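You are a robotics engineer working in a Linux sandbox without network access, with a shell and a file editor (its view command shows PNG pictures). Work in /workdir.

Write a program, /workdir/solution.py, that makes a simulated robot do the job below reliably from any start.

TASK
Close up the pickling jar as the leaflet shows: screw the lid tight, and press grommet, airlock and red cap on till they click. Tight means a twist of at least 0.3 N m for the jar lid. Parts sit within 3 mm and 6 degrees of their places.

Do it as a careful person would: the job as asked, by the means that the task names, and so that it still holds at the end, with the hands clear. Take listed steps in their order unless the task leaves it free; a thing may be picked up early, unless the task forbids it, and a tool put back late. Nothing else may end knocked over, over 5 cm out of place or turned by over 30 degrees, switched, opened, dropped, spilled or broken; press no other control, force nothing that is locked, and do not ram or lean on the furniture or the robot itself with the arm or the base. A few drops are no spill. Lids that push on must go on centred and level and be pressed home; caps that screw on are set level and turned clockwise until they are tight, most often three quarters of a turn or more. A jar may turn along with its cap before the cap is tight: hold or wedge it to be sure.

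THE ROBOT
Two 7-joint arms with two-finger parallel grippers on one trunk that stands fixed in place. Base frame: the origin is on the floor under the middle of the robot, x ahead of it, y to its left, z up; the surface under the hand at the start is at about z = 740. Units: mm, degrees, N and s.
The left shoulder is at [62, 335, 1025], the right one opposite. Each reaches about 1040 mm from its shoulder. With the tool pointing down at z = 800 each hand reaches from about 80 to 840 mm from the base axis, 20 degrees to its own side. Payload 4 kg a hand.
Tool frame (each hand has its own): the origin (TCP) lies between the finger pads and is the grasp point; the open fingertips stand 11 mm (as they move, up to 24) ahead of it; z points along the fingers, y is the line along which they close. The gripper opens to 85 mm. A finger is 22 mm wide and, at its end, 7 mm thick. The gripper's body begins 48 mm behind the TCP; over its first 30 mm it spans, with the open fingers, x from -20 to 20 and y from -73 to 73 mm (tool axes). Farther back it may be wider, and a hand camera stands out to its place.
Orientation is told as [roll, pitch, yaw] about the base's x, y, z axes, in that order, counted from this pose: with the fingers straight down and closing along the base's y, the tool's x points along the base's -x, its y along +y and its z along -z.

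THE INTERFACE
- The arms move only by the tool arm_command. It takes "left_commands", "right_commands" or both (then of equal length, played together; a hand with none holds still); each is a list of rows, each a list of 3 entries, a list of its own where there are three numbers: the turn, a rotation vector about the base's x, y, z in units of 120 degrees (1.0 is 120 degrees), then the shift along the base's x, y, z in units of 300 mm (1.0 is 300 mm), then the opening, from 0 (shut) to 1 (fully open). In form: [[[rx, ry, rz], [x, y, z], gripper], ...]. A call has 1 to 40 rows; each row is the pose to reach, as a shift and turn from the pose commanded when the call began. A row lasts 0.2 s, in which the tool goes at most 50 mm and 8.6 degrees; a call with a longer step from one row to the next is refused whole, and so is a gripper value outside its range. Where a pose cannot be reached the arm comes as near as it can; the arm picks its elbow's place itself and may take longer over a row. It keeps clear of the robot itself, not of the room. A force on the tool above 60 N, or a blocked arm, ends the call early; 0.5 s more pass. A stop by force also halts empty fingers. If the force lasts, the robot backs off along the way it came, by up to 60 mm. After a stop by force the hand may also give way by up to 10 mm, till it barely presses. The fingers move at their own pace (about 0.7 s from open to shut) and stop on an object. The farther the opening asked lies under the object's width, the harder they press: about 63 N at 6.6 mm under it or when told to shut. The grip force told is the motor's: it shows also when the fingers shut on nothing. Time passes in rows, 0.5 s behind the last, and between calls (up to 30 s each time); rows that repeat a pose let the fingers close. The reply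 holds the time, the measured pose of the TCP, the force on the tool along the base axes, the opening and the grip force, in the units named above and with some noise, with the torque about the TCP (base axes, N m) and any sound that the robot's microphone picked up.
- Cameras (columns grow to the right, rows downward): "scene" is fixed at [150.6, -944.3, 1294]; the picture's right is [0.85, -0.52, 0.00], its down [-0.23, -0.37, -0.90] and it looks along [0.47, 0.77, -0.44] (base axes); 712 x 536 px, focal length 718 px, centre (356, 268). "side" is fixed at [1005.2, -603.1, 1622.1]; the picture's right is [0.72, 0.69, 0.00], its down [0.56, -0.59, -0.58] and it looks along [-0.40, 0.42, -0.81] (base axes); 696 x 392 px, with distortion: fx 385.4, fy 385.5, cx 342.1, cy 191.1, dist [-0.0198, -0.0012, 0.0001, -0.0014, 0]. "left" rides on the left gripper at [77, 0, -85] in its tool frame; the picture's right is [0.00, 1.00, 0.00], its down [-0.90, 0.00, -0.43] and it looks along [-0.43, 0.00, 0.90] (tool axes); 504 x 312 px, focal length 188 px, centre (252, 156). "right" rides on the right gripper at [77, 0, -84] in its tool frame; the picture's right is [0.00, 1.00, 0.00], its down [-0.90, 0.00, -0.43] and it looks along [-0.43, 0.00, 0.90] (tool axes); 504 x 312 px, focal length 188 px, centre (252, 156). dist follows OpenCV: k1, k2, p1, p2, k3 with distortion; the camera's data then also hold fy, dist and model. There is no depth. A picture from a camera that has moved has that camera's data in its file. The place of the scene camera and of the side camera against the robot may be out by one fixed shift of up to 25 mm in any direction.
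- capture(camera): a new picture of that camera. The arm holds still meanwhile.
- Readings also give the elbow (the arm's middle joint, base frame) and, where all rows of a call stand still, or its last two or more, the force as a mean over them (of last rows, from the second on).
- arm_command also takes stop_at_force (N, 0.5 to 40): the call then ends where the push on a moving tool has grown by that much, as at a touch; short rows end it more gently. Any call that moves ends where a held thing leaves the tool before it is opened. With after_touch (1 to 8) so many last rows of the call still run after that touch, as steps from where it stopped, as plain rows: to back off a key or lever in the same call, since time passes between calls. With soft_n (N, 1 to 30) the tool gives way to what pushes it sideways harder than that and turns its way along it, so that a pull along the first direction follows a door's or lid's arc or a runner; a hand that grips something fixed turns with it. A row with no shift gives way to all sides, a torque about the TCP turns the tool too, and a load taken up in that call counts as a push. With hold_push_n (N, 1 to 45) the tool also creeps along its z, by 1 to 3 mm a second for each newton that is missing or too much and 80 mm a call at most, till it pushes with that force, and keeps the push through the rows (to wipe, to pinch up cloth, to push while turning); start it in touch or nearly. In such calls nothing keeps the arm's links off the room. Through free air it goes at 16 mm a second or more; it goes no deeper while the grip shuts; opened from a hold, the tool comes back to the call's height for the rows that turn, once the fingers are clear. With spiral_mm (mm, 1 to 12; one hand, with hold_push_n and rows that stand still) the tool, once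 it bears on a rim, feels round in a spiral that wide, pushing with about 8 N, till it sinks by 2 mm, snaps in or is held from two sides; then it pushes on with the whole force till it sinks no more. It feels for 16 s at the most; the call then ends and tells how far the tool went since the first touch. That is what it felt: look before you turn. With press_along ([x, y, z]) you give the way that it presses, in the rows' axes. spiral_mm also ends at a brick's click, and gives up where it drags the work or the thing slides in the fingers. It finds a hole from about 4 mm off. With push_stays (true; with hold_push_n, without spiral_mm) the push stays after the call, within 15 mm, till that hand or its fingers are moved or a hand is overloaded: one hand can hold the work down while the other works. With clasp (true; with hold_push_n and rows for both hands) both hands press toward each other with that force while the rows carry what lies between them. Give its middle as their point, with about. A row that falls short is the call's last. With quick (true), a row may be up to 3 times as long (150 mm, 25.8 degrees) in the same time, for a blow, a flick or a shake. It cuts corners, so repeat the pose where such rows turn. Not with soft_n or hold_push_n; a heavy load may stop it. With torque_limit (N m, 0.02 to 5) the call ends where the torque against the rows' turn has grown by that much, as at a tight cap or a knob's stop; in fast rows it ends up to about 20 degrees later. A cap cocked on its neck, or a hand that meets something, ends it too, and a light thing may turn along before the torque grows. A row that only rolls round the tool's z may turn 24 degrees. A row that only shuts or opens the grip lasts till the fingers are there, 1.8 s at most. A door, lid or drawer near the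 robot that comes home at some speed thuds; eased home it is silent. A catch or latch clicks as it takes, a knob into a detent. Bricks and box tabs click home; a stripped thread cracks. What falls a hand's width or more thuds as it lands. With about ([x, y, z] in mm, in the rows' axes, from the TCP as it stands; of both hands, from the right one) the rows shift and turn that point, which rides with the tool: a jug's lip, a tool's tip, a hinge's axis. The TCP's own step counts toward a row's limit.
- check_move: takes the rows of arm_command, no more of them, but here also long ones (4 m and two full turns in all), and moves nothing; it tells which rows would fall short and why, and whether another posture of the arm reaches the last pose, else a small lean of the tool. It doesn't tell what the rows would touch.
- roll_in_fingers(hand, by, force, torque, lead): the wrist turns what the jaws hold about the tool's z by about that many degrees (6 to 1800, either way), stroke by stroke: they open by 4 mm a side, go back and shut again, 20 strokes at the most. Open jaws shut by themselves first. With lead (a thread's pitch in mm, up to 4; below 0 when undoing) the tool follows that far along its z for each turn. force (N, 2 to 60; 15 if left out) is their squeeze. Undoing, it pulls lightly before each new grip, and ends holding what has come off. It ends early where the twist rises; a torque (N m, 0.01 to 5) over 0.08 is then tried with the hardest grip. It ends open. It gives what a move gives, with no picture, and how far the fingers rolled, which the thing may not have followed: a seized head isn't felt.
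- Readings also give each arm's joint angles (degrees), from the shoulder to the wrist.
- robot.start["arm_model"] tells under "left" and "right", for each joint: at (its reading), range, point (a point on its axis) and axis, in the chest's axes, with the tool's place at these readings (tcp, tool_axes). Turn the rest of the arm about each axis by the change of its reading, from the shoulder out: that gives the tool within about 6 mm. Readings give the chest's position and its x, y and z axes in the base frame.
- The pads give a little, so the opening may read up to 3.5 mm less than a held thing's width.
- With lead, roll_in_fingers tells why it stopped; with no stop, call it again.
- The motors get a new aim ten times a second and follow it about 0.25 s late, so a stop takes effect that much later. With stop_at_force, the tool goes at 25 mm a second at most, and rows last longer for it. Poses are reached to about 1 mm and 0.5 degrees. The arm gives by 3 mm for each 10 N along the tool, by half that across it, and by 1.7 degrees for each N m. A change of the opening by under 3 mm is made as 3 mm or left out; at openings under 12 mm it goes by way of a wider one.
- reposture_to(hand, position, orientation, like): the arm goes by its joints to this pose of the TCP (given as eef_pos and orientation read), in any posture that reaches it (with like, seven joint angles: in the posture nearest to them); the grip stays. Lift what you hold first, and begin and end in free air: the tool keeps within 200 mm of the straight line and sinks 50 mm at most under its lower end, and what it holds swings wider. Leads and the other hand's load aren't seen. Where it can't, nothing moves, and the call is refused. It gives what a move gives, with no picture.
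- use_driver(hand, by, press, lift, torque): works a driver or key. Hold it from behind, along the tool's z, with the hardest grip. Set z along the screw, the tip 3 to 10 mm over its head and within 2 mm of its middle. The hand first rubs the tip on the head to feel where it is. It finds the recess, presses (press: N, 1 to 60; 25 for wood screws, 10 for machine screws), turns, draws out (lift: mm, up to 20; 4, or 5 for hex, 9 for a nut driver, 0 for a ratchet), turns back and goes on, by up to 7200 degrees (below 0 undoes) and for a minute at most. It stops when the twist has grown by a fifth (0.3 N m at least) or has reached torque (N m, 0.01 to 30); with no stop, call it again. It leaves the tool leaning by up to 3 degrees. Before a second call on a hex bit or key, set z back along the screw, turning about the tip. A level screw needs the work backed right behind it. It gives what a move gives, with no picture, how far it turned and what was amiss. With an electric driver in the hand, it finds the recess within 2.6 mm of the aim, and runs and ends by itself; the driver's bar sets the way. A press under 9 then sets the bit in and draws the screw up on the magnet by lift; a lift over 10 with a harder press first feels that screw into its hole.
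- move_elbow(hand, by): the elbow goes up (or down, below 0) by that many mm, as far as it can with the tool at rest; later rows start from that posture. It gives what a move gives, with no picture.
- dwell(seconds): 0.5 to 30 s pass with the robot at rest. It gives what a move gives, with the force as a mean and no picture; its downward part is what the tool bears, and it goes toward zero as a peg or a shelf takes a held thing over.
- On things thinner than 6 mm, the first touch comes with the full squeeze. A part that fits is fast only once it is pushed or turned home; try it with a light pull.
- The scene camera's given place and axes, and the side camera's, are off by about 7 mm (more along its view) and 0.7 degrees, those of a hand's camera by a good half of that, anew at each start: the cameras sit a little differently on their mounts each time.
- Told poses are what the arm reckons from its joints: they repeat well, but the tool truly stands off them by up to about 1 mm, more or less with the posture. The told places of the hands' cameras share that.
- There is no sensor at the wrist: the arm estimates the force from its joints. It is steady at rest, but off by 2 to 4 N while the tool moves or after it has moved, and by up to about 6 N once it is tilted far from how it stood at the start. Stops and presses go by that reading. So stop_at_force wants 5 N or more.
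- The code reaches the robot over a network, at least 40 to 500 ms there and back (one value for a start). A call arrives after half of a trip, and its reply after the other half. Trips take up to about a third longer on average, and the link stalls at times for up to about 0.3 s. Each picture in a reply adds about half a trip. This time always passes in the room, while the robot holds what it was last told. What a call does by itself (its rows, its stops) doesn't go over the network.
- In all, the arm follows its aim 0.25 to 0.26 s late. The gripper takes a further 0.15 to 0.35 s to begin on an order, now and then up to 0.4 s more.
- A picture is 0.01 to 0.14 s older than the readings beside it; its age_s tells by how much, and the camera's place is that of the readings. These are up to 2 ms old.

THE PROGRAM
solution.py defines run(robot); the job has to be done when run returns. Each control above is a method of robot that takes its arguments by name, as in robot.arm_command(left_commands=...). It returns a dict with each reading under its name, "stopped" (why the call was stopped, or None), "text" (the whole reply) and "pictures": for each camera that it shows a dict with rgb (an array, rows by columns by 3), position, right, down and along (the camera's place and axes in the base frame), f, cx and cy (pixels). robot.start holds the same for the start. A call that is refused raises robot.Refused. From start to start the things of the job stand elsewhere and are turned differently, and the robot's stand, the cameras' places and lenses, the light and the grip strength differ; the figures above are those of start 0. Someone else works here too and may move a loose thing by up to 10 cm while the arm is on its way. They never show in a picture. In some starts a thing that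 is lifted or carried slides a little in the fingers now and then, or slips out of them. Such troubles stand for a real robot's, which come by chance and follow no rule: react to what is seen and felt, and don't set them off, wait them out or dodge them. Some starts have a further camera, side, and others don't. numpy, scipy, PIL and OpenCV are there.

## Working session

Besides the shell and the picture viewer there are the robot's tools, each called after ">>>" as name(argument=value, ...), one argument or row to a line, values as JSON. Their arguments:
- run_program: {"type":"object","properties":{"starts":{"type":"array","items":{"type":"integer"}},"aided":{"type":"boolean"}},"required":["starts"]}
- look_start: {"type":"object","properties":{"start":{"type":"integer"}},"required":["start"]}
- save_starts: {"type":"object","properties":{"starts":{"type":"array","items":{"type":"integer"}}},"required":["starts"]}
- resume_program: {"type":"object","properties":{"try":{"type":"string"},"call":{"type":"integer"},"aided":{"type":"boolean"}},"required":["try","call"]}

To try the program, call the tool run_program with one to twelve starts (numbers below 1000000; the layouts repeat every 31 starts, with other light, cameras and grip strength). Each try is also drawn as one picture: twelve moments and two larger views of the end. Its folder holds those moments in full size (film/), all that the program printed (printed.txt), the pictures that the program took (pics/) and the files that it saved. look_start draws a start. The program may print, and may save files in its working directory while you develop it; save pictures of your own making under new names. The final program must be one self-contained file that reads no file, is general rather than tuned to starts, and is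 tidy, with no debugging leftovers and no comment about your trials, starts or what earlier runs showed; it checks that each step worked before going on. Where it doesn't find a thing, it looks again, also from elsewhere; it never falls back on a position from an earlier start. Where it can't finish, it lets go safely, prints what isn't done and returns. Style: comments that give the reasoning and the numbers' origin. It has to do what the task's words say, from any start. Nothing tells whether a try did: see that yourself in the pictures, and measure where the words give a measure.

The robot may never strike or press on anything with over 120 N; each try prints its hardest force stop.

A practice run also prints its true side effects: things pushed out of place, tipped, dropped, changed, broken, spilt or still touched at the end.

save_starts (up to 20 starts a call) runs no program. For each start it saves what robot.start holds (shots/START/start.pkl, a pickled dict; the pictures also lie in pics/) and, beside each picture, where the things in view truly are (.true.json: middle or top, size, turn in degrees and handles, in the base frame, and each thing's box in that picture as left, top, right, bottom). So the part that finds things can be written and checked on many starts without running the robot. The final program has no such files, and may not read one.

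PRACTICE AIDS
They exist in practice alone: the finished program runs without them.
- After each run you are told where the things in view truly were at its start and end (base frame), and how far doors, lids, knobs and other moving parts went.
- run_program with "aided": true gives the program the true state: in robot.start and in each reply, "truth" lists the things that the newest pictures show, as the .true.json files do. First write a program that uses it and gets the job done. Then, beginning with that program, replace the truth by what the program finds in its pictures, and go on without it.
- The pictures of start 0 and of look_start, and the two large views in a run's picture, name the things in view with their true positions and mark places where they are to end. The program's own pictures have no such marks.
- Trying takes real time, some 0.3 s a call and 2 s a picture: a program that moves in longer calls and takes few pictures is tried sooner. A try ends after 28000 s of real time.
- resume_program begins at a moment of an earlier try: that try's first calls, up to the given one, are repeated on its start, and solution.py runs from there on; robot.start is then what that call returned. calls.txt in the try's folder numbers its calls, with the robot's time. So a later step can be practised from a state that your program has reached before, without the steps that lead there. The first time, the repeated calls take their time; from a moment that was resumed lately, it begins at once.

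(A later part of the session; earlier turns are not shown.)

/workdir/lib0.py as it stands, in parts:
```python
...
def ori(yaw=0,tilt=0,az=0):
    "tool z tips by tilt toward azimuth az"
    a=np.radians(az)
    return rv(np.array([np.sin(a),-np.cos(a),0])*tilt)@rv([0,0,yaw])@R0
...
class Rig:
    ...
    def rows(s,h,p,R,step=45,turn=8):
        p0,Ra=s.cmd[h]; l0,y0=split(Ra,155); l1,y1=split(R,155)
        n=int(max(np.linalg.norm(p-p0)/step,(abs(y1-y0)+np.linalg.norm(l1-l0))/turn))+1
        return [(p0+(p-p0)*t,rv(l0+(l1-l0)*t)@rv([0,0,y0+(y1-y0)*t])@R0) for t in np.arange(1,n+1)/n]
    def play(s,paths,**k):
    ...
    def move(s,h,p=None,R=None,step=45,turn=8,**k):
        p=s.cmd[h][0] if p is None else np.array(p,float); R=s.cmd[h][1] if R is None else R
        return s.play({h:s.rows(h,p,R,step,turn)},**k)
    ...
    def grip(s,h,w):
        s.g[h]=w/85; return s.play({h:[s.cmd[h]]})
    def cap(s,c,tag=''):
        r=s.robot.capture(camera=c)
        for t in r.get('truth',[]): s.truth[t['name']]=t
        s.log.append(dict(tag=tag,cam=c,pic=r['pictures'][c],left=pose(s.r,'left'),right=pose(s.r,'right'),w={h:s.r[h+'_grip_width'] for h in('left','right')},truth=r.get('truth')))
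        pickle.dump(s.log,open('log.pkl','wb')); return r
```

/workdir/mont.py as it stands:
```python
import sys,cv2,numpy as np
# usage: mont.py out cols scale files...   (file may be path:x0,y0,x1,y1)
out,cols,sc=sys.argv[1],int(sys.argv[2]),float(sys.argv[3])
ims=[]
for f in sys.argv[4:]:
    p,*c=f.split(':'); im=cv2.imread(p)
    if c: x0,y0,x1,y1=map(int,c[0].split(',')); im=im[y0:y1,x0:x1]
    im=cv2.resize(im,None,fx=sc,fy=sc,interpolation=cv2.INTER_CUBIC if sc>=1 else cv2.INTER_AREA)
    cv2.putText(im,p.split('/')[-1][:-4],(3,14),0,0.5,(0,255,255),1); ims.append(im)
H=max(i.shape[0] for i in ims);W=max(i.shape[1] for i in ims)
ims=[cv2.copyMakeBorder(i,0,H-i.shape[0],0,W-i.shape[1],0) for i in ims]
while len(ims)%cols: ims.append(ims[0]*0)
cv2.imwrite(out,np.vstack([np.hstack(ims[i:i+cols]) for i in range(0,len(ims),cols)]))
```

>>> run_program(
  starts=[0],
  aided=true,
)

```text
start 0: the program ran to its end; ended at 67 s after 49 calls; force stops 0; side effects: none; picture: runs/005_start0/film.png
truly, at the start (base frame, mm): glass weight middle [558.0, 132.0, 757.0], turned -83.0 degrees; jar gasket middle [604.0, 24.0, 753.0], turned -100.0 degrees; float cup middle [790.0, -284.0, 756.0], turned -157.0 degrees; jar lid middle [541.0, -130.0, 757.0], turned 109.0 degrees; grommet middle [686.0, -463.0, 756.0], turned 171.0 degrees; airlock middle [751.0, -572.0, 757.0], turned -16.0 degrees; airlock cap middle [594.0, -319.0, 746.0], turned -33.0 degrees; airlock board middle [649.0, -481.0, 757.0], turned -70.0 degrees; pickling jar middle [700.0, -200.0, 797.0], turned -90.0 degrees; lid board middle [655.0, 24.0, 744.0], turned -83.0 degrees; spout middle [576.0, -725.0, 801.0], turned -90.0 degrees; carbon cartridge middle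 [685.0, -695.0, 785.0], turned -90.0 degrees
truly, at the end (base frame, mm): glass weight middle [558.0, 132.0, 757.0], turned -83.0 degrees; jar gasket middle [604.0, 24.0, 753.0], turned -100.0 degrees; float cup middle [790.0, -284.0, 756.0], turned -157.0 degrees; jar lid middle [541.0, -130.0, 757.0], turned 109.0 degrees; grommet middle [686.0, -465.0, 756.0], turned 165.0 degrees; airlock middle [751.0, -572.0, 757.0], turned -16.0 degrees; airlock cap middle [594.0, -319.0, 746.0], turned -34.0 degrees; pickling jar middle [700.0, -200.0, 797.0], turned -90.0 degrees; lid board middle [655.0, 24.0, 744.0], turned -83.0 degrees; pickling jar leaflet middle [896.0, 25.0, 873.0], turned -88.0 degrees; airlock board middle [649.0, -481.0, 757.0], turned -70.0 degrees
03] w 11.6 62.3 {'time_s': 35.0}
right [ 520.  -25. 1030.] [520.5, -25.2, 1030.1] [0.3, -50.2, 89.6] F [-2.9, -1.0, -2.1] T [0.24, -0.15, -0.23] w 11.6 62.3 {'time_s': 37.0}
right [ 520. -120. 1010.] [520.4, -120.9, 1009.8] [0.0, 0.0, 89.7] F [-1.1, -0.6, 0.7] T [0.08, 0.05, 0.03] w 11.6 62.2 {'time_s': 39.1}
right [ 686. -463.  900.] [685.4, -462.7, 899.9] [0.2, 0.0, 89.8] F [-1.4, -0.8, -1.2] T [0.23, -0.15, 0.02] w 11.6 62.7 {'time_s': 42.2}
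right [ 686. -463.  780.] [686.2, -463.6, 780.1] [0.1, 0.0, 89.7] F [1.0, -1.4, 0.0] T [0.26, 0.18, -0.06] w 11.6 62.2 {'time_s': 44.1}
right [ 686. -463.  780.] [686.3, -463.3, 780.2] [0.1, 0.0, 90.0] F [0.1, -1.5, -0.7] T [0.29, 0.02, -0.03] w 85.3 0.1 {'time_s': 46.0}
right [ 686. -463.  900.] [685.8, -462.8, 899.2] [0.2, 0.0, 90.0] F [-0.4, -0.6, -0.6] T [0.06, -0.07, -0.09] w 85.3 0.2 {'time_s': 48.0}
right [ 541. -130.  840.] [540.9, -131.0, 840.2] [0.1, 0.0, 90.0] F [-0.3, -0.4, -0.6] T [-0.12, 0.0, -0.06] w 85.3 0.0 {'time_s': 51.0}
right [ 541. -130.  783.] [541.0, -129.6, 783.3] [0.1, 0.0, 90.0] F [-0.9, -0.5, 0.5] T [0.1, -0.07, 0.0] w 85.3 0.0 {'time_s': 53.0}
right [ 541. -130.  783.] [541.0, -129.6, 783.3] [0.1, 0.0, 90.0] F [-0.8, -0.5, 0.5] T [0.1, -0.09, 0.0] w 38.0 62.4 {'time_s': 54.5}
right [ 541. -130.  900.] [540.9, -129.8, 900.7] [0.1, 0.1, 90.0] F [-0.8, -1.5, -1.2] T [0.12, -0.17, 0.06] w 38.0 63.2 {'time_s': 55.9}
right [ 520.  -90. 1010.] [520.4, -90.3, 1010.6] [0.1, 0.1, 90.0] F [-1.2, -1.3, -0.4] T [0.18, -0.09, -0.11] w 38.0 63.0 {'time_s': 57.0}
right [ 520.  -25. 1030.] [520.0, -24.7, 1029.4] [0.2, 0.2, 90.0] F [0.1, -0.5, -0.3] T [0.05, -0.03, 0.13] w 38.0 62.8 {'time_s': 58.1}
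right [ 520.  -25. 1030.] [519.7, -25.0, 1029.4] [-0.1, -50.2, 89.9] F [-1.0, -2.5, -0.5] T [0.1, 0.09, -0.16] w 38.0 62.6 {'time_s': 60.1}
right [ 520. -120. 1010.] [520.4, -119.8, 1010.1] [0.2, 0.0, 89.7] F [-0.1, -0.9, 0.8] T [0.09, 0.06, -0.07] w 38.0 62.8 {'time_s': 62.1}
right [ 541. -130.  900.] [541.2, -130.2, 899.6] [0.1, 0.1, 89.8] F [-0.7, -1.3, 0.6] T [0.29, 0.04, 0.04] w 38.0 62.2 {'time_s': 63.3}
right [ 541. -130.  784.] [541.9, -130.0, 783.5] [0.1, 0.1, 89.8] F [-0.2, -0.1, 0.0] T [0.11, 0.08, -0.02] w 38.0 63.1 {'time_s': 64.4}
right [ 541. -130.  784.] [541.4, -129.7, 784.3] [0.1, 0.1, 89.8] F [-1.1, -0.1, 0.6] T [0.1, 0.03, -0.01] w 85.3 0.0 {'time_s': 66.0}
right [ 541. -130.  900.] [540.7, -129.7, 900.3] [0.0, 0.1, 89.8] F [0.0, -0.4, -0.9] T [0.12, 0.13, 0.08] w 85.3 0.2 {'time_s': 67.3}
```

```bash
cd /workdir/runs/005_start0; ls; grep -o ' w [0-9.]* ' printed.txt | uniq; cd pics; python3 ../../../mont.py /workdir/v/a.png 4 1 $(ls 0*_left.png 0*_right.png | grep -v ^000 | sort)
```

```text
calls.txt
film
film.png
log.pkl
pics
printed.txt
solution.py
 w 85.3 
 w 40.0 
 w 84.7 
 w 11.6 
 w 85.3 
 w 38.0 
 w 85.3 
```

View /workdir/v/a.png

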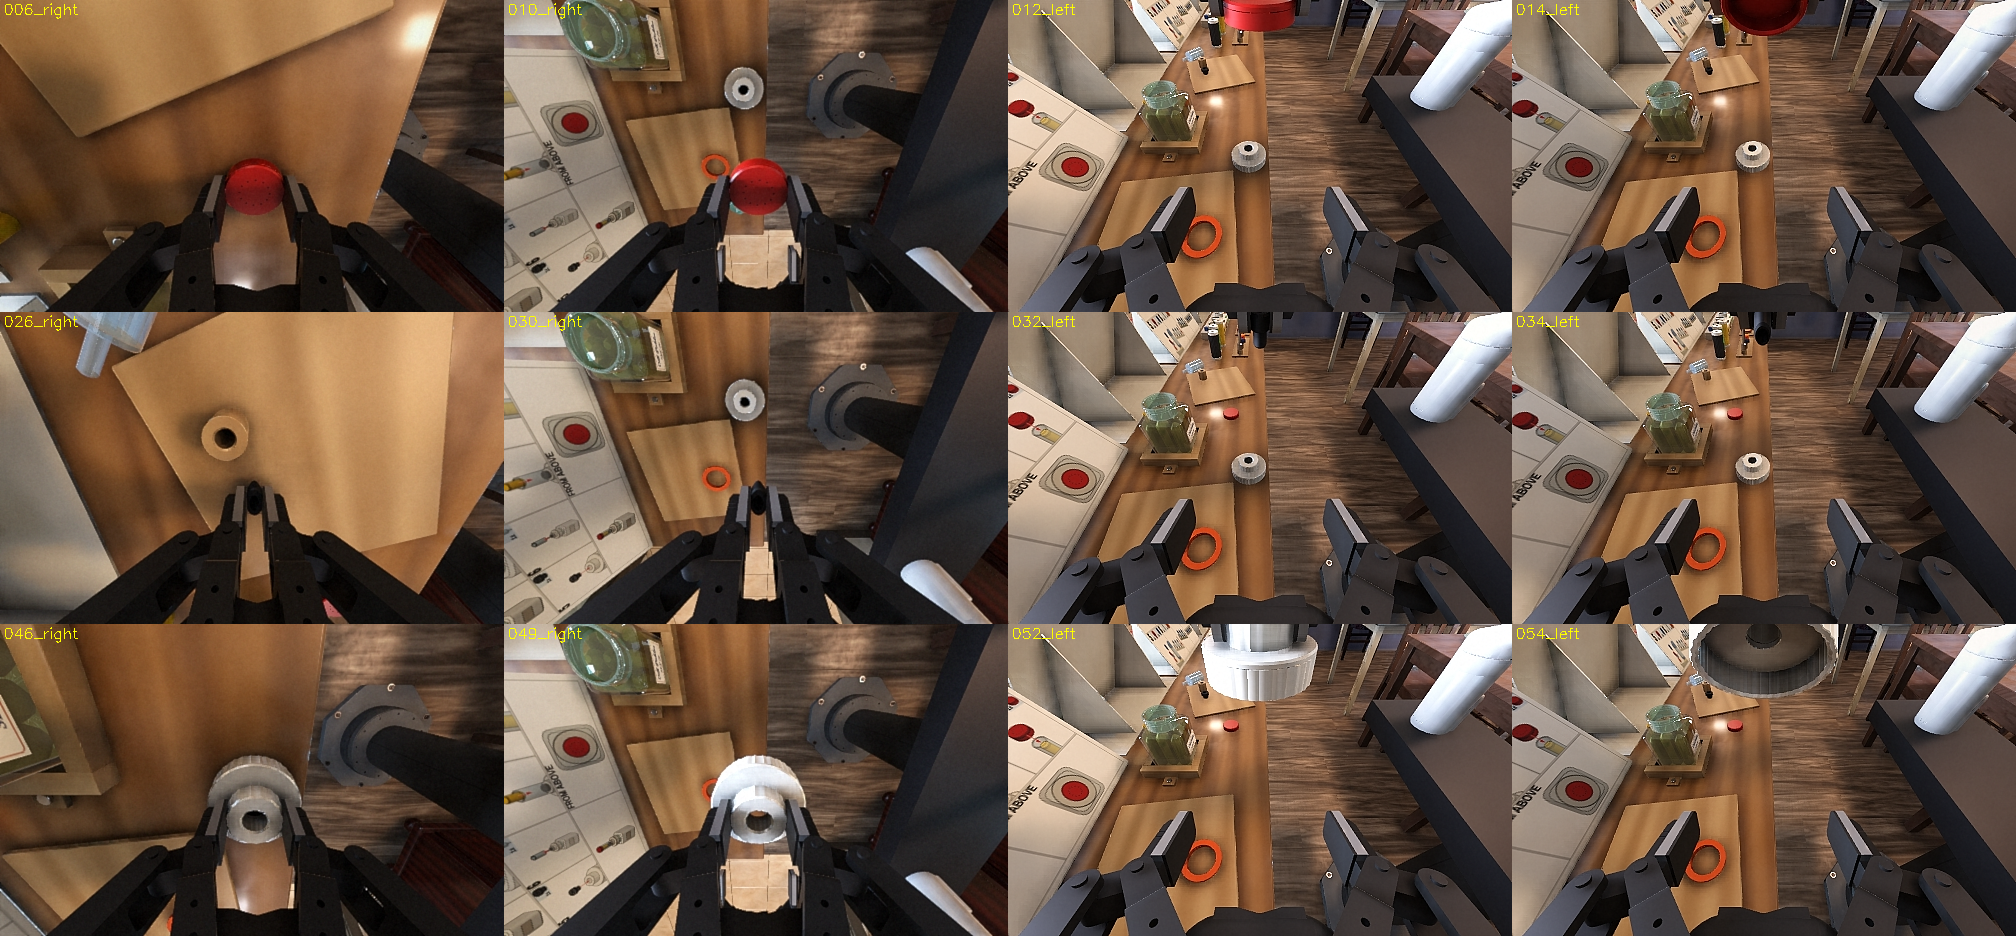

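```bash
cd /workdir
cat > e2.py <<'E'
def run(robot):
    g=Rig(robot); T=g.truth
    C=lambda n: np.array(T[n]['centre'])
    def show(h,name,z,ws,Rg,Rs=None,dx=0,dy=0,back=True):
        o,s=('left',1) if h=='right' else ('right',-1)
        c=C(name)+[dx,dy,0]
        g.move(h,[c[0],c[1],850],Rg); g.move(h,[c[0],c[1],z],step=30)
        for w in ws: g.grip(h,w)
        g.cap(h,name+' held low')
        g.move(h,[c[0],c[1],900]); g.move(h,[520,-90*s,990],ori(180-90*s))
        g.move(h,[520,5*s,990]); g.cap(o,name+' side')
        g.move(h,[520,-10*s,975],ori(180-90*s,55,90*s)); g.cap(o,name+' below')
        if not back: return
        g.move(h,[520,-100*s,980],ori(180-90*s));
        g.move(h,[c[0],c[1],900],Rg); g.move(h,[c[0],c[1],z+1]); g.grip(h,60); g.move(h,[c[0],c[1],900])
    if abs(C('pickling jar')[1]+200)<1:
        g.play({'left':g.rows('left',np.array([520,50,900.]),ori(90,90,-90)),'right':g.rows('right',np.array([560,-300,900.]),ori(90))})
        show('right','airlock cap',766,[0],ori(90))
        show('right','grommet',779,[25,22,19],ori(90))
        show('right','float cup',785,[19],ori(180,20,0),dx=-5)
        show('right','airlock',772,[40,36,33,30],ori(74),back=False)
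    else:
        g.play({'right':g.rows('right',np.array([520,-50,900.]),ori(270,90,90)),'left':g.rows('left',np.array([560,200,950.]),ori(180))})
        show('left','glass weight',781,[0],ori(180))
        show('left','jar gasket',770,[62,58,55],ori(180),back=False)
E
cat lib0.py e2.py > solution.py
```

```text
(no output)
```

>>> run_program(
  starts=[0,2],
  aided=true,
)

```text
start 0: the program ran to its end; ended at 102 s after 62 calls; force stops 0; side effects: pk airlock is still touched; picture: runs/006_start0/film.png
truly, at the start (base frame, mm): glass weight middle [558.0, 132.0, 757.0], turned -83.0 degrees; jar gasket middle [604.0, 24.0, 753.0], turned -100.0 degrees; float cup middle [790.0, -284.0, 756.0], turned -157.0 degrees; jar lid middle [541.0, -130.0, 757.0], turned 109.0 degrees; grommet middle [686.0, -463.0, 756.0], turned 171.0 degrees; airlock middle [751.0, -572.0, 757.0], turned -16.0 degrees; airlock cap middle [594.0, -319.0, 746.0], turned -33.0 degrees; airlock board middle [649.0, -481.0, 757.0], turned -70.0 degrees; pickling jar middle [700.0, -200.0, 797.0], turned -90.0 degrees; lid board middle [655.0, 24.0, 744.0], turned -83.0 degrees; spout middle [576.0, -725.0, 801.0], turned -90.0 degrees; carbon cartridge middle [685.0, -695.0, 785.0], turned -90.0 degrees
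truly, at the end (base frame, mm): glass weight middle [558.0, 132.0, 757.0], turned -83.0 degrees; jar gasket middle [604.0, 24.0, 753.0], turned -100.0 degrees; float cup middle [791.0, -284.0, 756.0], turned -156.0 degrees; jar lid middle [541.0, -130.0, 757.0], turned 109.0 degrees; grommet middle [686.0, -463.0, 756.0], turned 168.0 degrees; airlock middle [517.0, 5.0, 921.0], turned -92.0 degrees; airlock cap middle [594.0, -319.0, 746.0], turned -34.0 degrees; lid board middle [655.0, 24.0, 744.0], turned -83.0 degrees; pickling jar middle [700.0, -200.0, 797.0], turned -90.0 degrees; pickling jar leaflet middle [896.0, 25.0, 873.0], turned -88.0 degrees
 -10. 975.] [520.7, -10.8, 975.2] [0.3, -55.1, 89.9] F [-1.4, -1.4, -1.3] T [0.18, -0.16, -0.24] w 20.9 16.3 {'time_s': 69.5}
right [ 520. -100.  980.] [520.1, -100.0, 980.3] [0.0, -0.3, 89.8] F [-0.2, -0.5, -0.3] T [0.17, -0.11, 0.12] w 20.9 16.0 {'time_s': 71.7}
right [ 785. -284.  900.] [785.4, -284.9, 900.2] [0.1, 19.8, -179.9] F [0.1, -0.6, 0.2] T [-0.18, -0.09, 0.1] w 20.9 16.4 {'time_s': 75.0}
right [ 785. -284.  786.] [785.1, -284.5, 786.4] [0.1, 19.8, 179.9] F [0.8, -0.6, -0.2] T [0.08, 0.06, 0.0] w 20.9 16.3 {'time_s': 76.9}
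right [ 785. -284.  786.] [785.1, -284.5, 786.5] [0.1, 19.8, 179.9] F [0.8, -0.6, -0.2] T [0.1, 0.06, 0.0] w 60.3 0.0 {'time_s': 79.0}
right [ 785. -284.  900.] [783.9, -284.0, 899.4] [0.1, 19.8, 179.9] F [0.3, 0.2, -0.6] T [-0.15, 0.0, 0.04] w 60.0 0.1 {'time_s': 80.2}
right [ 751. -572.  850.] [749.6, -562.8, 851.4] [-1.0, -0.1, 77.3] F [-0.3, 0.1, -0.4] T [0.06, 0.09, -0.05] w 60.0 0.1 {'time_s': 84.6, 'right hand out of reach, approached as far as the arm can': 'row 16 (row 16: joint 4 at its end (1 is at the shoulder); short by 10.0 mm and 3.0 degrees)'}
right [ 751. -572.  772.] [750.0, -562.2, 772.8] [-0.9, -0.3, 77.4] F [0.2, -0.6, 0.1] T [-0.12, 0.14, -0.04] w 60.3 0.1 {'time_s': 85.8}
right [ 751. -572.  772.] [749.6, -562.3, 772.7] [-0.9, -0.3, 77.4] F [-0.1, -1.0, -0.2] T [0.11, 0.04, -0.07] w 40.3 0.0 {'time_s': 87.2}
right [ 751. -572.  772.] [749.5, -562.3, 772.5] [-0.9, -0.3, 77.4] F [-0.1, -1.1, 0.1] T [0.15, 0.06, -0.07] w 36.5 0.1 {'time_s': 88.1}
right [ 751. -572.  772.] [749.5, -562.3, 772.7] [-0.9, -0.3, 77.4] F [0.0, -0.9, 0.3] T [0.15, 0.05, -0.07] w 33.6 7.2 {'time_s': 89.4}
right [ 751. -572.  772.] [749.5, -562.3, 772.8] [-0.9, -0.3, 77.4] F [-0.1, -1.0, 0.2] T [0.14, 0.05, -0.07] w 33.6 22.3 {'time_s': 90.5}
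right [ 751. -572.  900.] [748.2, -562.3, 868.8] [-1.4, -0.1, 77.4] F [-0.5, -0.7, -0.2] T [-0.01, -0.2, -0.15] w 33.6 22.2 {'time_s': 92.9, 'right hand out of reach, approached as far as the arm can': 'row 3 (row 3: joint 4 at its end (1 is at the shoulder); short by 32.0 mm and 0.0 degrees)'}
right [520. -90. 990.] [517.7, -80.3, 958.6] [-1.3, 0.0, 93.2] F [-0.1, -0.8, -0.6] T [0.14, -0.06, -0.07] w 33.6 21.8 {'time_s': 97.5}
right [520.   5. 990.] [517.8, 14.3, 958.1] [-1.3, -0.1, 93.2] F [0.4, -0.9, -0.1] T [0.06, 0.03, 0.06] w 33.6 21.5 {'time_s': 98.8}
right [520. -10. 975.] [517.1, 0.8, 943.5] [-5.8, -54.9, 95.6] F [-2.3, -1.4, -1.6] T [0.34, -0.14, -0.18] w 33.6 21.1 {'time_s': 101.6}

start 2: the program ran to its end; ended at 42 s after 30 calls; force stops 0; side effects: none; picture: runs/006_start2/film.png
truly, at the start (base frame, mm): glass weight middle [710.0, 225.0, 759.0], turned -75.0 degrees; jar gasket middle [686.0, 137.0, 753.0], turned -156.0 degrees; float cup middle [793.0, -379.0, 756.0], turned 58.0 degrees; jar lid middle [536.0, 89.0, 765.0], turned -14.0 degrees; grommet middle [551.0, -227.0, 748.0], turned -97.0 degrees; airlock middle [699.0, -317.0, 765.0], turned -120.0 degrees; airlock cap middle [577.0, -138.0, 746.0], turned 67.0 degrees; lid board middle [645.0, 132.0, 744.0], turned -100.0 degrees; pickling jar middle [700.0, -100.0, 797.0], turned -90.0 degrees; airlock board middle [670.0, -330.0, 757.0], turned -90.0 degrees; pickling jar leaflet middle [904.0, 116.0, 873.0], turned -89.0 degrees
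truly, at the end (base frame, mm): glass weight middle [710.0, 225.0, 759.0], turned -75.0 degrees; jar gasket middle [686.0, 137.0, 753.0], turned -156.0 degrees; float cup middle [793.0, -379.0, 756.0], turned 58.0 degrees; jar lid middle [536.0, 89.0, 765.0], turned -14.0 degrees; grommet middle [551.0, -227.0, 748.0], turned -97.0 degrees; airlock middle [699.0, -317.0, 765.0], turned -120.0 degrees; airlock cap middle [577.0, -138.0, 746.0], turned 67.0 degrees; pickling jar middle [700.0, -100.0, 797.0], turned -90.0 degrees; lid board middle [645.0, 132.0, 744.0], turned -100.0 degrees; airlock board middle [670.0, -330.0, 757.0], turned -90.0 degrees
 225. 781.] [702.1, 181.3, 820.8] [0.0, -0.2, 117.2] F [0.9, 1.2, 1.0] T [-0.35, 0.09, -0.11] w 0.0 32.5 {'time_s': 9.7}
left [710. 225. 900.] [702.0, 180.8, 940.5] [0.0, -0.2, 117.3] F [1.4, 0.7, 0.0] T [-0.14, 0.14, -0.2] w 0.0 33.1 {'time_s': 11.0}
left [520.  90. 990.] [511.9, 46.5, 1030.1] [0.0, 0.3, -152.3] F [0.7, 0.5, 0.0] T [-0.16, 0.14, -0.17] w 0.0 33.7 {'time_s': 14.0}
left [520.  -5. 990.] [512.6, -48.8, 1029.7] [-0.2, 0.3, -152.5] F [0.9, 0.8, -0.5] T [-0.15, 0.27, -0.15] w 0.0 32.6 {'time_s': 15.2}
left [520.  10. 975.] [512.5, -33.7, 1015.3] [51.7, -22.2, -163.6] F [-2.3, 0.2, 2.6] T [0.48, -0.41, 0.29] w 0.0 33.3 {'time_s': 17.5}
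left [520. 100. 980.] [512.6, 56.5, 1020.3] [0.2, 0.1, -152.5] F [1.5, 0.2, 0.0] T [-0.15, 0.22, -0.1] w 0.0 32.9 {'time_s': 19.8}
left [710. 225. 900.] [702.0, 181.7, 939.8] [0.1, 0.0, 117.1] F [0.7, 0.4, 1.1] T [-0.05, 0.09, -0.21] w 0.0 33.3 {'time_s': 22.7}
left [710. 225. 782.] [703.0, 181.0, 822.8] [-0.1, 0.0, 117.3] F [0.9, 0.5, 1.3] T [-0.2, 0.13, -0.18] w 0.0 33.2 {'time_s': 23.9}
left [710. 225. 782.] [702.2, 181.1, 821.6] [0.0, -0.1, 117.3] F [1.0, 1.0, 0.9] T [-0.28, 0.08, -0.17] w 59.9 0.0 {'time_s': 25.5}
left [710. 225. 900.] [701.8, 181.6, 940.1] [0.0, -0.1, 117.3] F [1.5, 0.8, -0.8] T [-0.15, 0.12, -0.05] w 59.9 0.1 {'time_s': 26.8}
left [686. 137. 850.] [678.2, 93.6, 889.7] [-0.1, -0.3, 117.3] F [0.0, 0.7, 1.1] T [-0.27, -0.01, -0.14] w 59.9 0.1 {'time_s': 27.9}
left [686. 137. 770.] [678.2, 93.3, 810.2] [0.0, -0.1, 117.3] F [-0.4, 1.0, 1.3] T [-0.29, 0.01, -0.08] w 59.9 0.1 {'time_s': 29.1}
left [686. 137. 770.] [678.1, 93.5, 810.0] [0.0, -0.1, 117.3] F [-0.6, 1.2, 1.0] T [-0.29, -0.02, -0.1] w 62.9 0.0 {'time_s': 30.4}
left [686. 137. 770.] [678.1, 93.5, 810.0] [0.0, -0.1, 117.3] F [-0.7, 1.4, 1.1] T [-0.32, -0.01, -0.1] w 58.1 0.0 {'time_s': 31.6}
left [686. 137. 770.] [678.1, 93.5, 809.9] [0.0, -0.1, 117.3] F [-0.6, 1.3, 1.1] T [-0.3, 0.0, -0.07] w 54.8 0.1 {'time_s': 32.9}
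left [686. 137. 900.] [678.1, 92.9, 940.5] [0.0, 0.0, 117.3] F [1.2, 0.6, 0.1] T [0.01, 0.29, -0.05] w 54.8 0.0 {'time_s': 34.4}
left [520.  90. 990.] [512.6, 46.4, 1029.7] [0.0, 0.2, -152.5] F [1.5, -0.5, 0.2] T [0.1, 0.19, -0.09] w 54.8 0.1 {'time_s': 37.4}
left [520.  -5. 990.] [512.8, -47.7, 1031.0] [0.0, 0.1, -152.6] F [0.5, 0.9, 1.0] T [-0.12, 0.17, -0.2] w 54.8 0.0 {'time_s': 39.4}
left [520.  10. 975.] [512.0, -33.6, 1014.9] [51.6, -22.3, -163.2] F [-1.6, -0.2, 1.4] T [0.4, -0.48, 0.04] w 54.8 0.0 {'time_s': 42.2}
```

```bash
cd /workdir/runs; ls; for d in 006* 007*; do grep -o ' w [0-9.]* [0-9.]*' $d/printed.txt | awk '{printf "%s/%d ", $2,$3}'; echo; done; python3 ../mont.py /workdir/v/a.png 4 1.6 $(ls 006*/pics/*_left.png 007*/pics/*_right.png | grep -v /000 | sed 's/$/:110,0,400,200/')
```

```text
002_start1
004_start0
005_start0
006_start0
006_start2
85.3/0 85.3/0 85.3/0 85.3/0 40.0/62 40.0/62 40.0/62 40.0/62 40.0/62 40.0/63 40.0/62 40.0/63 60.0/0 60.0/0 60.0/0 60.0/0 24.9/0 22.3/0 18.8/3 18.8/3 18.8/3 18.8/3 18.8/2 18.8/3 18.8/3 18.8/3 60.0/0 60.0/0 60.0/0 60.0/0 20.9/16 20.9/16 20.9/16 20.9/16 20.9/16 20.9/16 20.9/16 20.9/16 60.3/0 60.0/0 60.0/0 60.3/0 40.3/0 36.5/0 33.6/7 33.6/22 33.6/22 33.6/21 33.6/21 33.6/21 
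85.1/0 85.1/0 85.1/0 85.1/0 0.0/32 0.0/33 0.0/33 0.0/32 0.0/33 0.0/32 0.0/33 0.0/33 59.9/0 59.9/0 59.9/0 59.9/0 62.9/0 58.1/0 54.8/0 54.8/0 54.8/0 54.8/0 54.8/0 
grep: 007*/printed.txt: No such file or directory
ls: cannot access '007*/pics/*_right.png': No such file or directory
```

View /workdir/v/a.png

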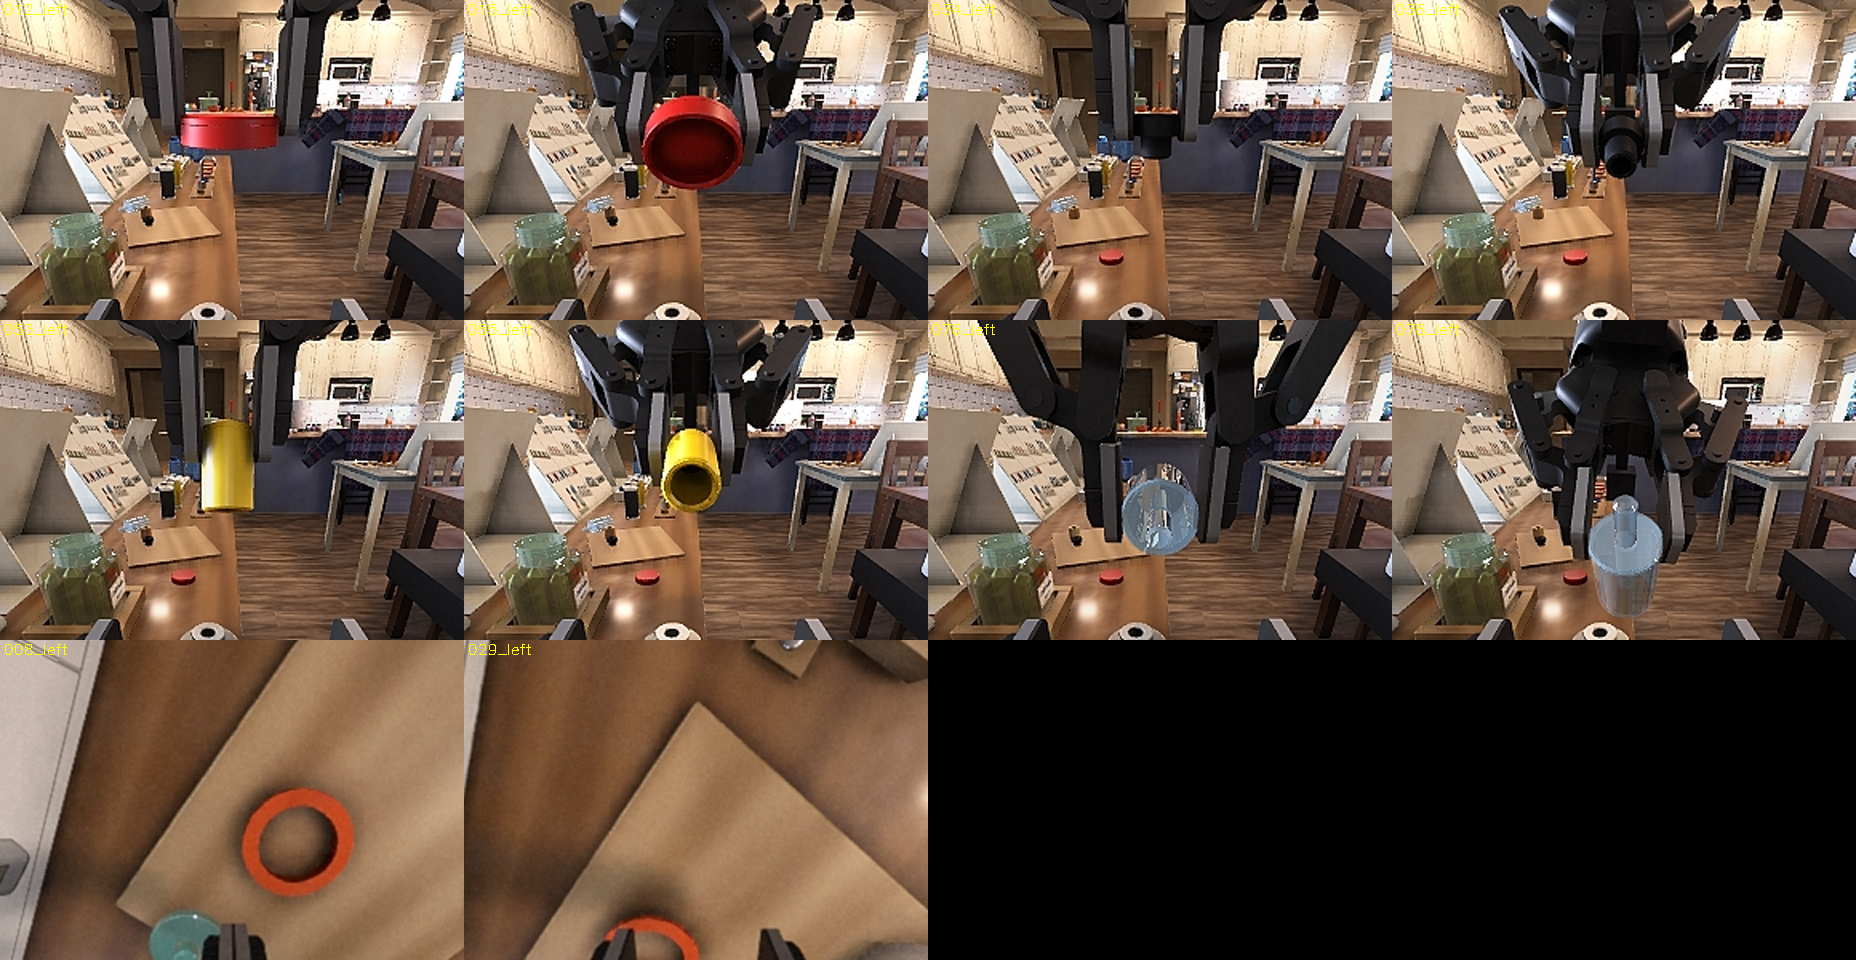

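```bash
cd /workdir/runs; head -4 006_start2/printed.txt | cut -c1-500; ls -la --time-style=full-iso 006_start0/printed.txt 006_start2/printed.txt 006_start0/solution.py 006_start2/solution.py 006_start*/film.png 006_start*/pics/000_left.png 005*/solution.py 005*/printed.txt 005*/film.png; python3 -c "
import pickle
for s in (0,2,8,24):
    d=pickle.load(open(f'../shots/{s}/start.pkl','rb')); print(d['left_joint angles'],d['right_joint angles'])"
```

```text
right [520. -50. 900.] [486.4, -188.5, 1016.7] [-5.5, -30.8, 80.7] F [-3.0, 0.1, -0.5] T [-0.08, -0.27, -0.14] w 85.1 0.1 {'time_s': 5.4, 'right hand out of reach, approached as far as the arm can': 'row 3 (row 3: joint 6, 7 at its end (1 is at the shoulder); short by 6.0 mm and 6.0 degrees)'}
left [560. 200. 950.] [552.2, 156.4, 990.2] [0.0, -0.2, 117.2] F [0.0, -0.2, 0.6] T [0.0, -0.11, 0.04] w 85.1 0.1 {'time_s': 5.4, 'right hand out of reach, approached as far as the arm can': 'row 3 (row 3: joint 6, 7 at its end (1 is at the shoulder); short by 6.0 mm and 6.0 degrees)'}
left [710. 225. 850.] [702.5, 181.7, 890.7] [0.1, -0.2, 117.2] F [0.4, 1.2, 0.9] T [-0.32, 0.07, -0.16] w 85.1 0.1 {'time_s': 7.0}
left [710. 225. 781.] [702.2, 181.8, 821.5] [0.0, -0.2, 117.2] F [0.4, 1.0, 1.4] T [-0.26, 0.09, -0.04] w 85.1 0.1 {'time_s': 8.1}
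-rw-r--r-- 1 agent agent 1616268 1970-01-01 00:00:00.000000000 +0000 005_start0/film.png
-rw-r--r-- 1 agent agent    5208 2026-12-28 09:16:35.177779691 +0000 005_start0/printed.txt
-rw-r--r-- 1 agent agent    4016 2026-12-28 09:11:15.422412784 +0000 005_start0/solution.py
-rw-r--r-- 1 agent agent 1627332 1970-01-01 00:00:00.000000000 +0000 006_start0/film.png
-rw-r--r-- 1 agent agent  256452 1970-01-01 00:00:00.000000000 +0000 006_start0/pics/000_left.png
-rw-r--r-- 1 agent agent    7134 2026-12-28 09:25:45.857380697 +0000 006_start0/printed.txt
-rw-r--r-- 1 agent agent    4439 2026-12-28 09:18:32.607792293 +0000 006_start0/solution.py
-rw-r--r-- 1 agent agent 1325582 1970-01-01 00:00:00.000000000 +0000 006_start2/film.png
-rw-r--r-- 1 agent agent  253728 1970-01-01 00:00:00.000000000 +0000 006_start2/pics/000_left.png
-rw-r--r-- 1 agent agent    3354 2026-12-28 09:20:54.256487468 +0000 006_start2/printed.txt
-rw-r--r-- 1 agent agent    4439 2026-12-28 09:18:32.292011577 +0000 006_start2/solution.py
[20.3, 23.7, -20.1, 74.5, 8.0, 83.2, 140.2] [29.6, 25.7, 53.1, 87.2, -20.8, 77.5, -154.7]
[18.8, 34.3, -19.2, 57.4, 10.7, 89.9, 145.1] [-34.5, 34.6, -78.9, 81.4, 33.9, 90.7, 138.4]
[-4.8, 25.3, 35.5, 79.7, -14.6, 79.5, -139.6] [15.0, 30.8, 55.8, 77.7, -25.2, 84.2, -140.7]
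[-19.4, 23.2, 24.7, 74.5, -9.5, 84.1, -136.8] [-57.6, 4.9, -5.5, 92.7, 0.4, 82.5, -127.9]
```

```bash
cd /workdir
cat > ortho.py <<'E'
import pickle,cv2,numpy as np,sys
allt=pickle.load(open('allt.pkl','rb'))
def ortho(p,z=750,s=2.0):
    X,Y=np.meshgrid(np.arange(900,440,-s),np.arange(400,-760,-s),indexing='ij')
    d=np.stack([X,Y,X*0+z],-1)-p['position']
    zc=d@p['along']; u=p['f']*(d@p['right'])/zc+p['cx']-.5; v=p['f']*(d@p['down'])/zc+p['cy']-.5
    return cv2.remap(p['rgb'][...,::-1].copy(),u.astype('f4'),v.astype('f4'),cv2.INTER_CUBIC)
ims=[]
for s in map(int,sys.argv[1:]):
    d=pickle.load(open(f'shots/{s}/start.pkl','rb'))
    im=ortho(d['pictures']['side'],s=1.8)
    cv2.putText(im,str(s),(5,20),0,.7,(0,255,255),2)
    ims.append(im)
while len(ims)%3: ims.append(ims[0]*0)
cv2.imwrite('v/a.png',np.vstack([np.hstack(ims[i:i+3]) for i in range(0,len(ims),3)]))
E
python3 ortho.py 2 9 11 14 18 20 21 23 24 26 27 30
```

```text
(no output)
```

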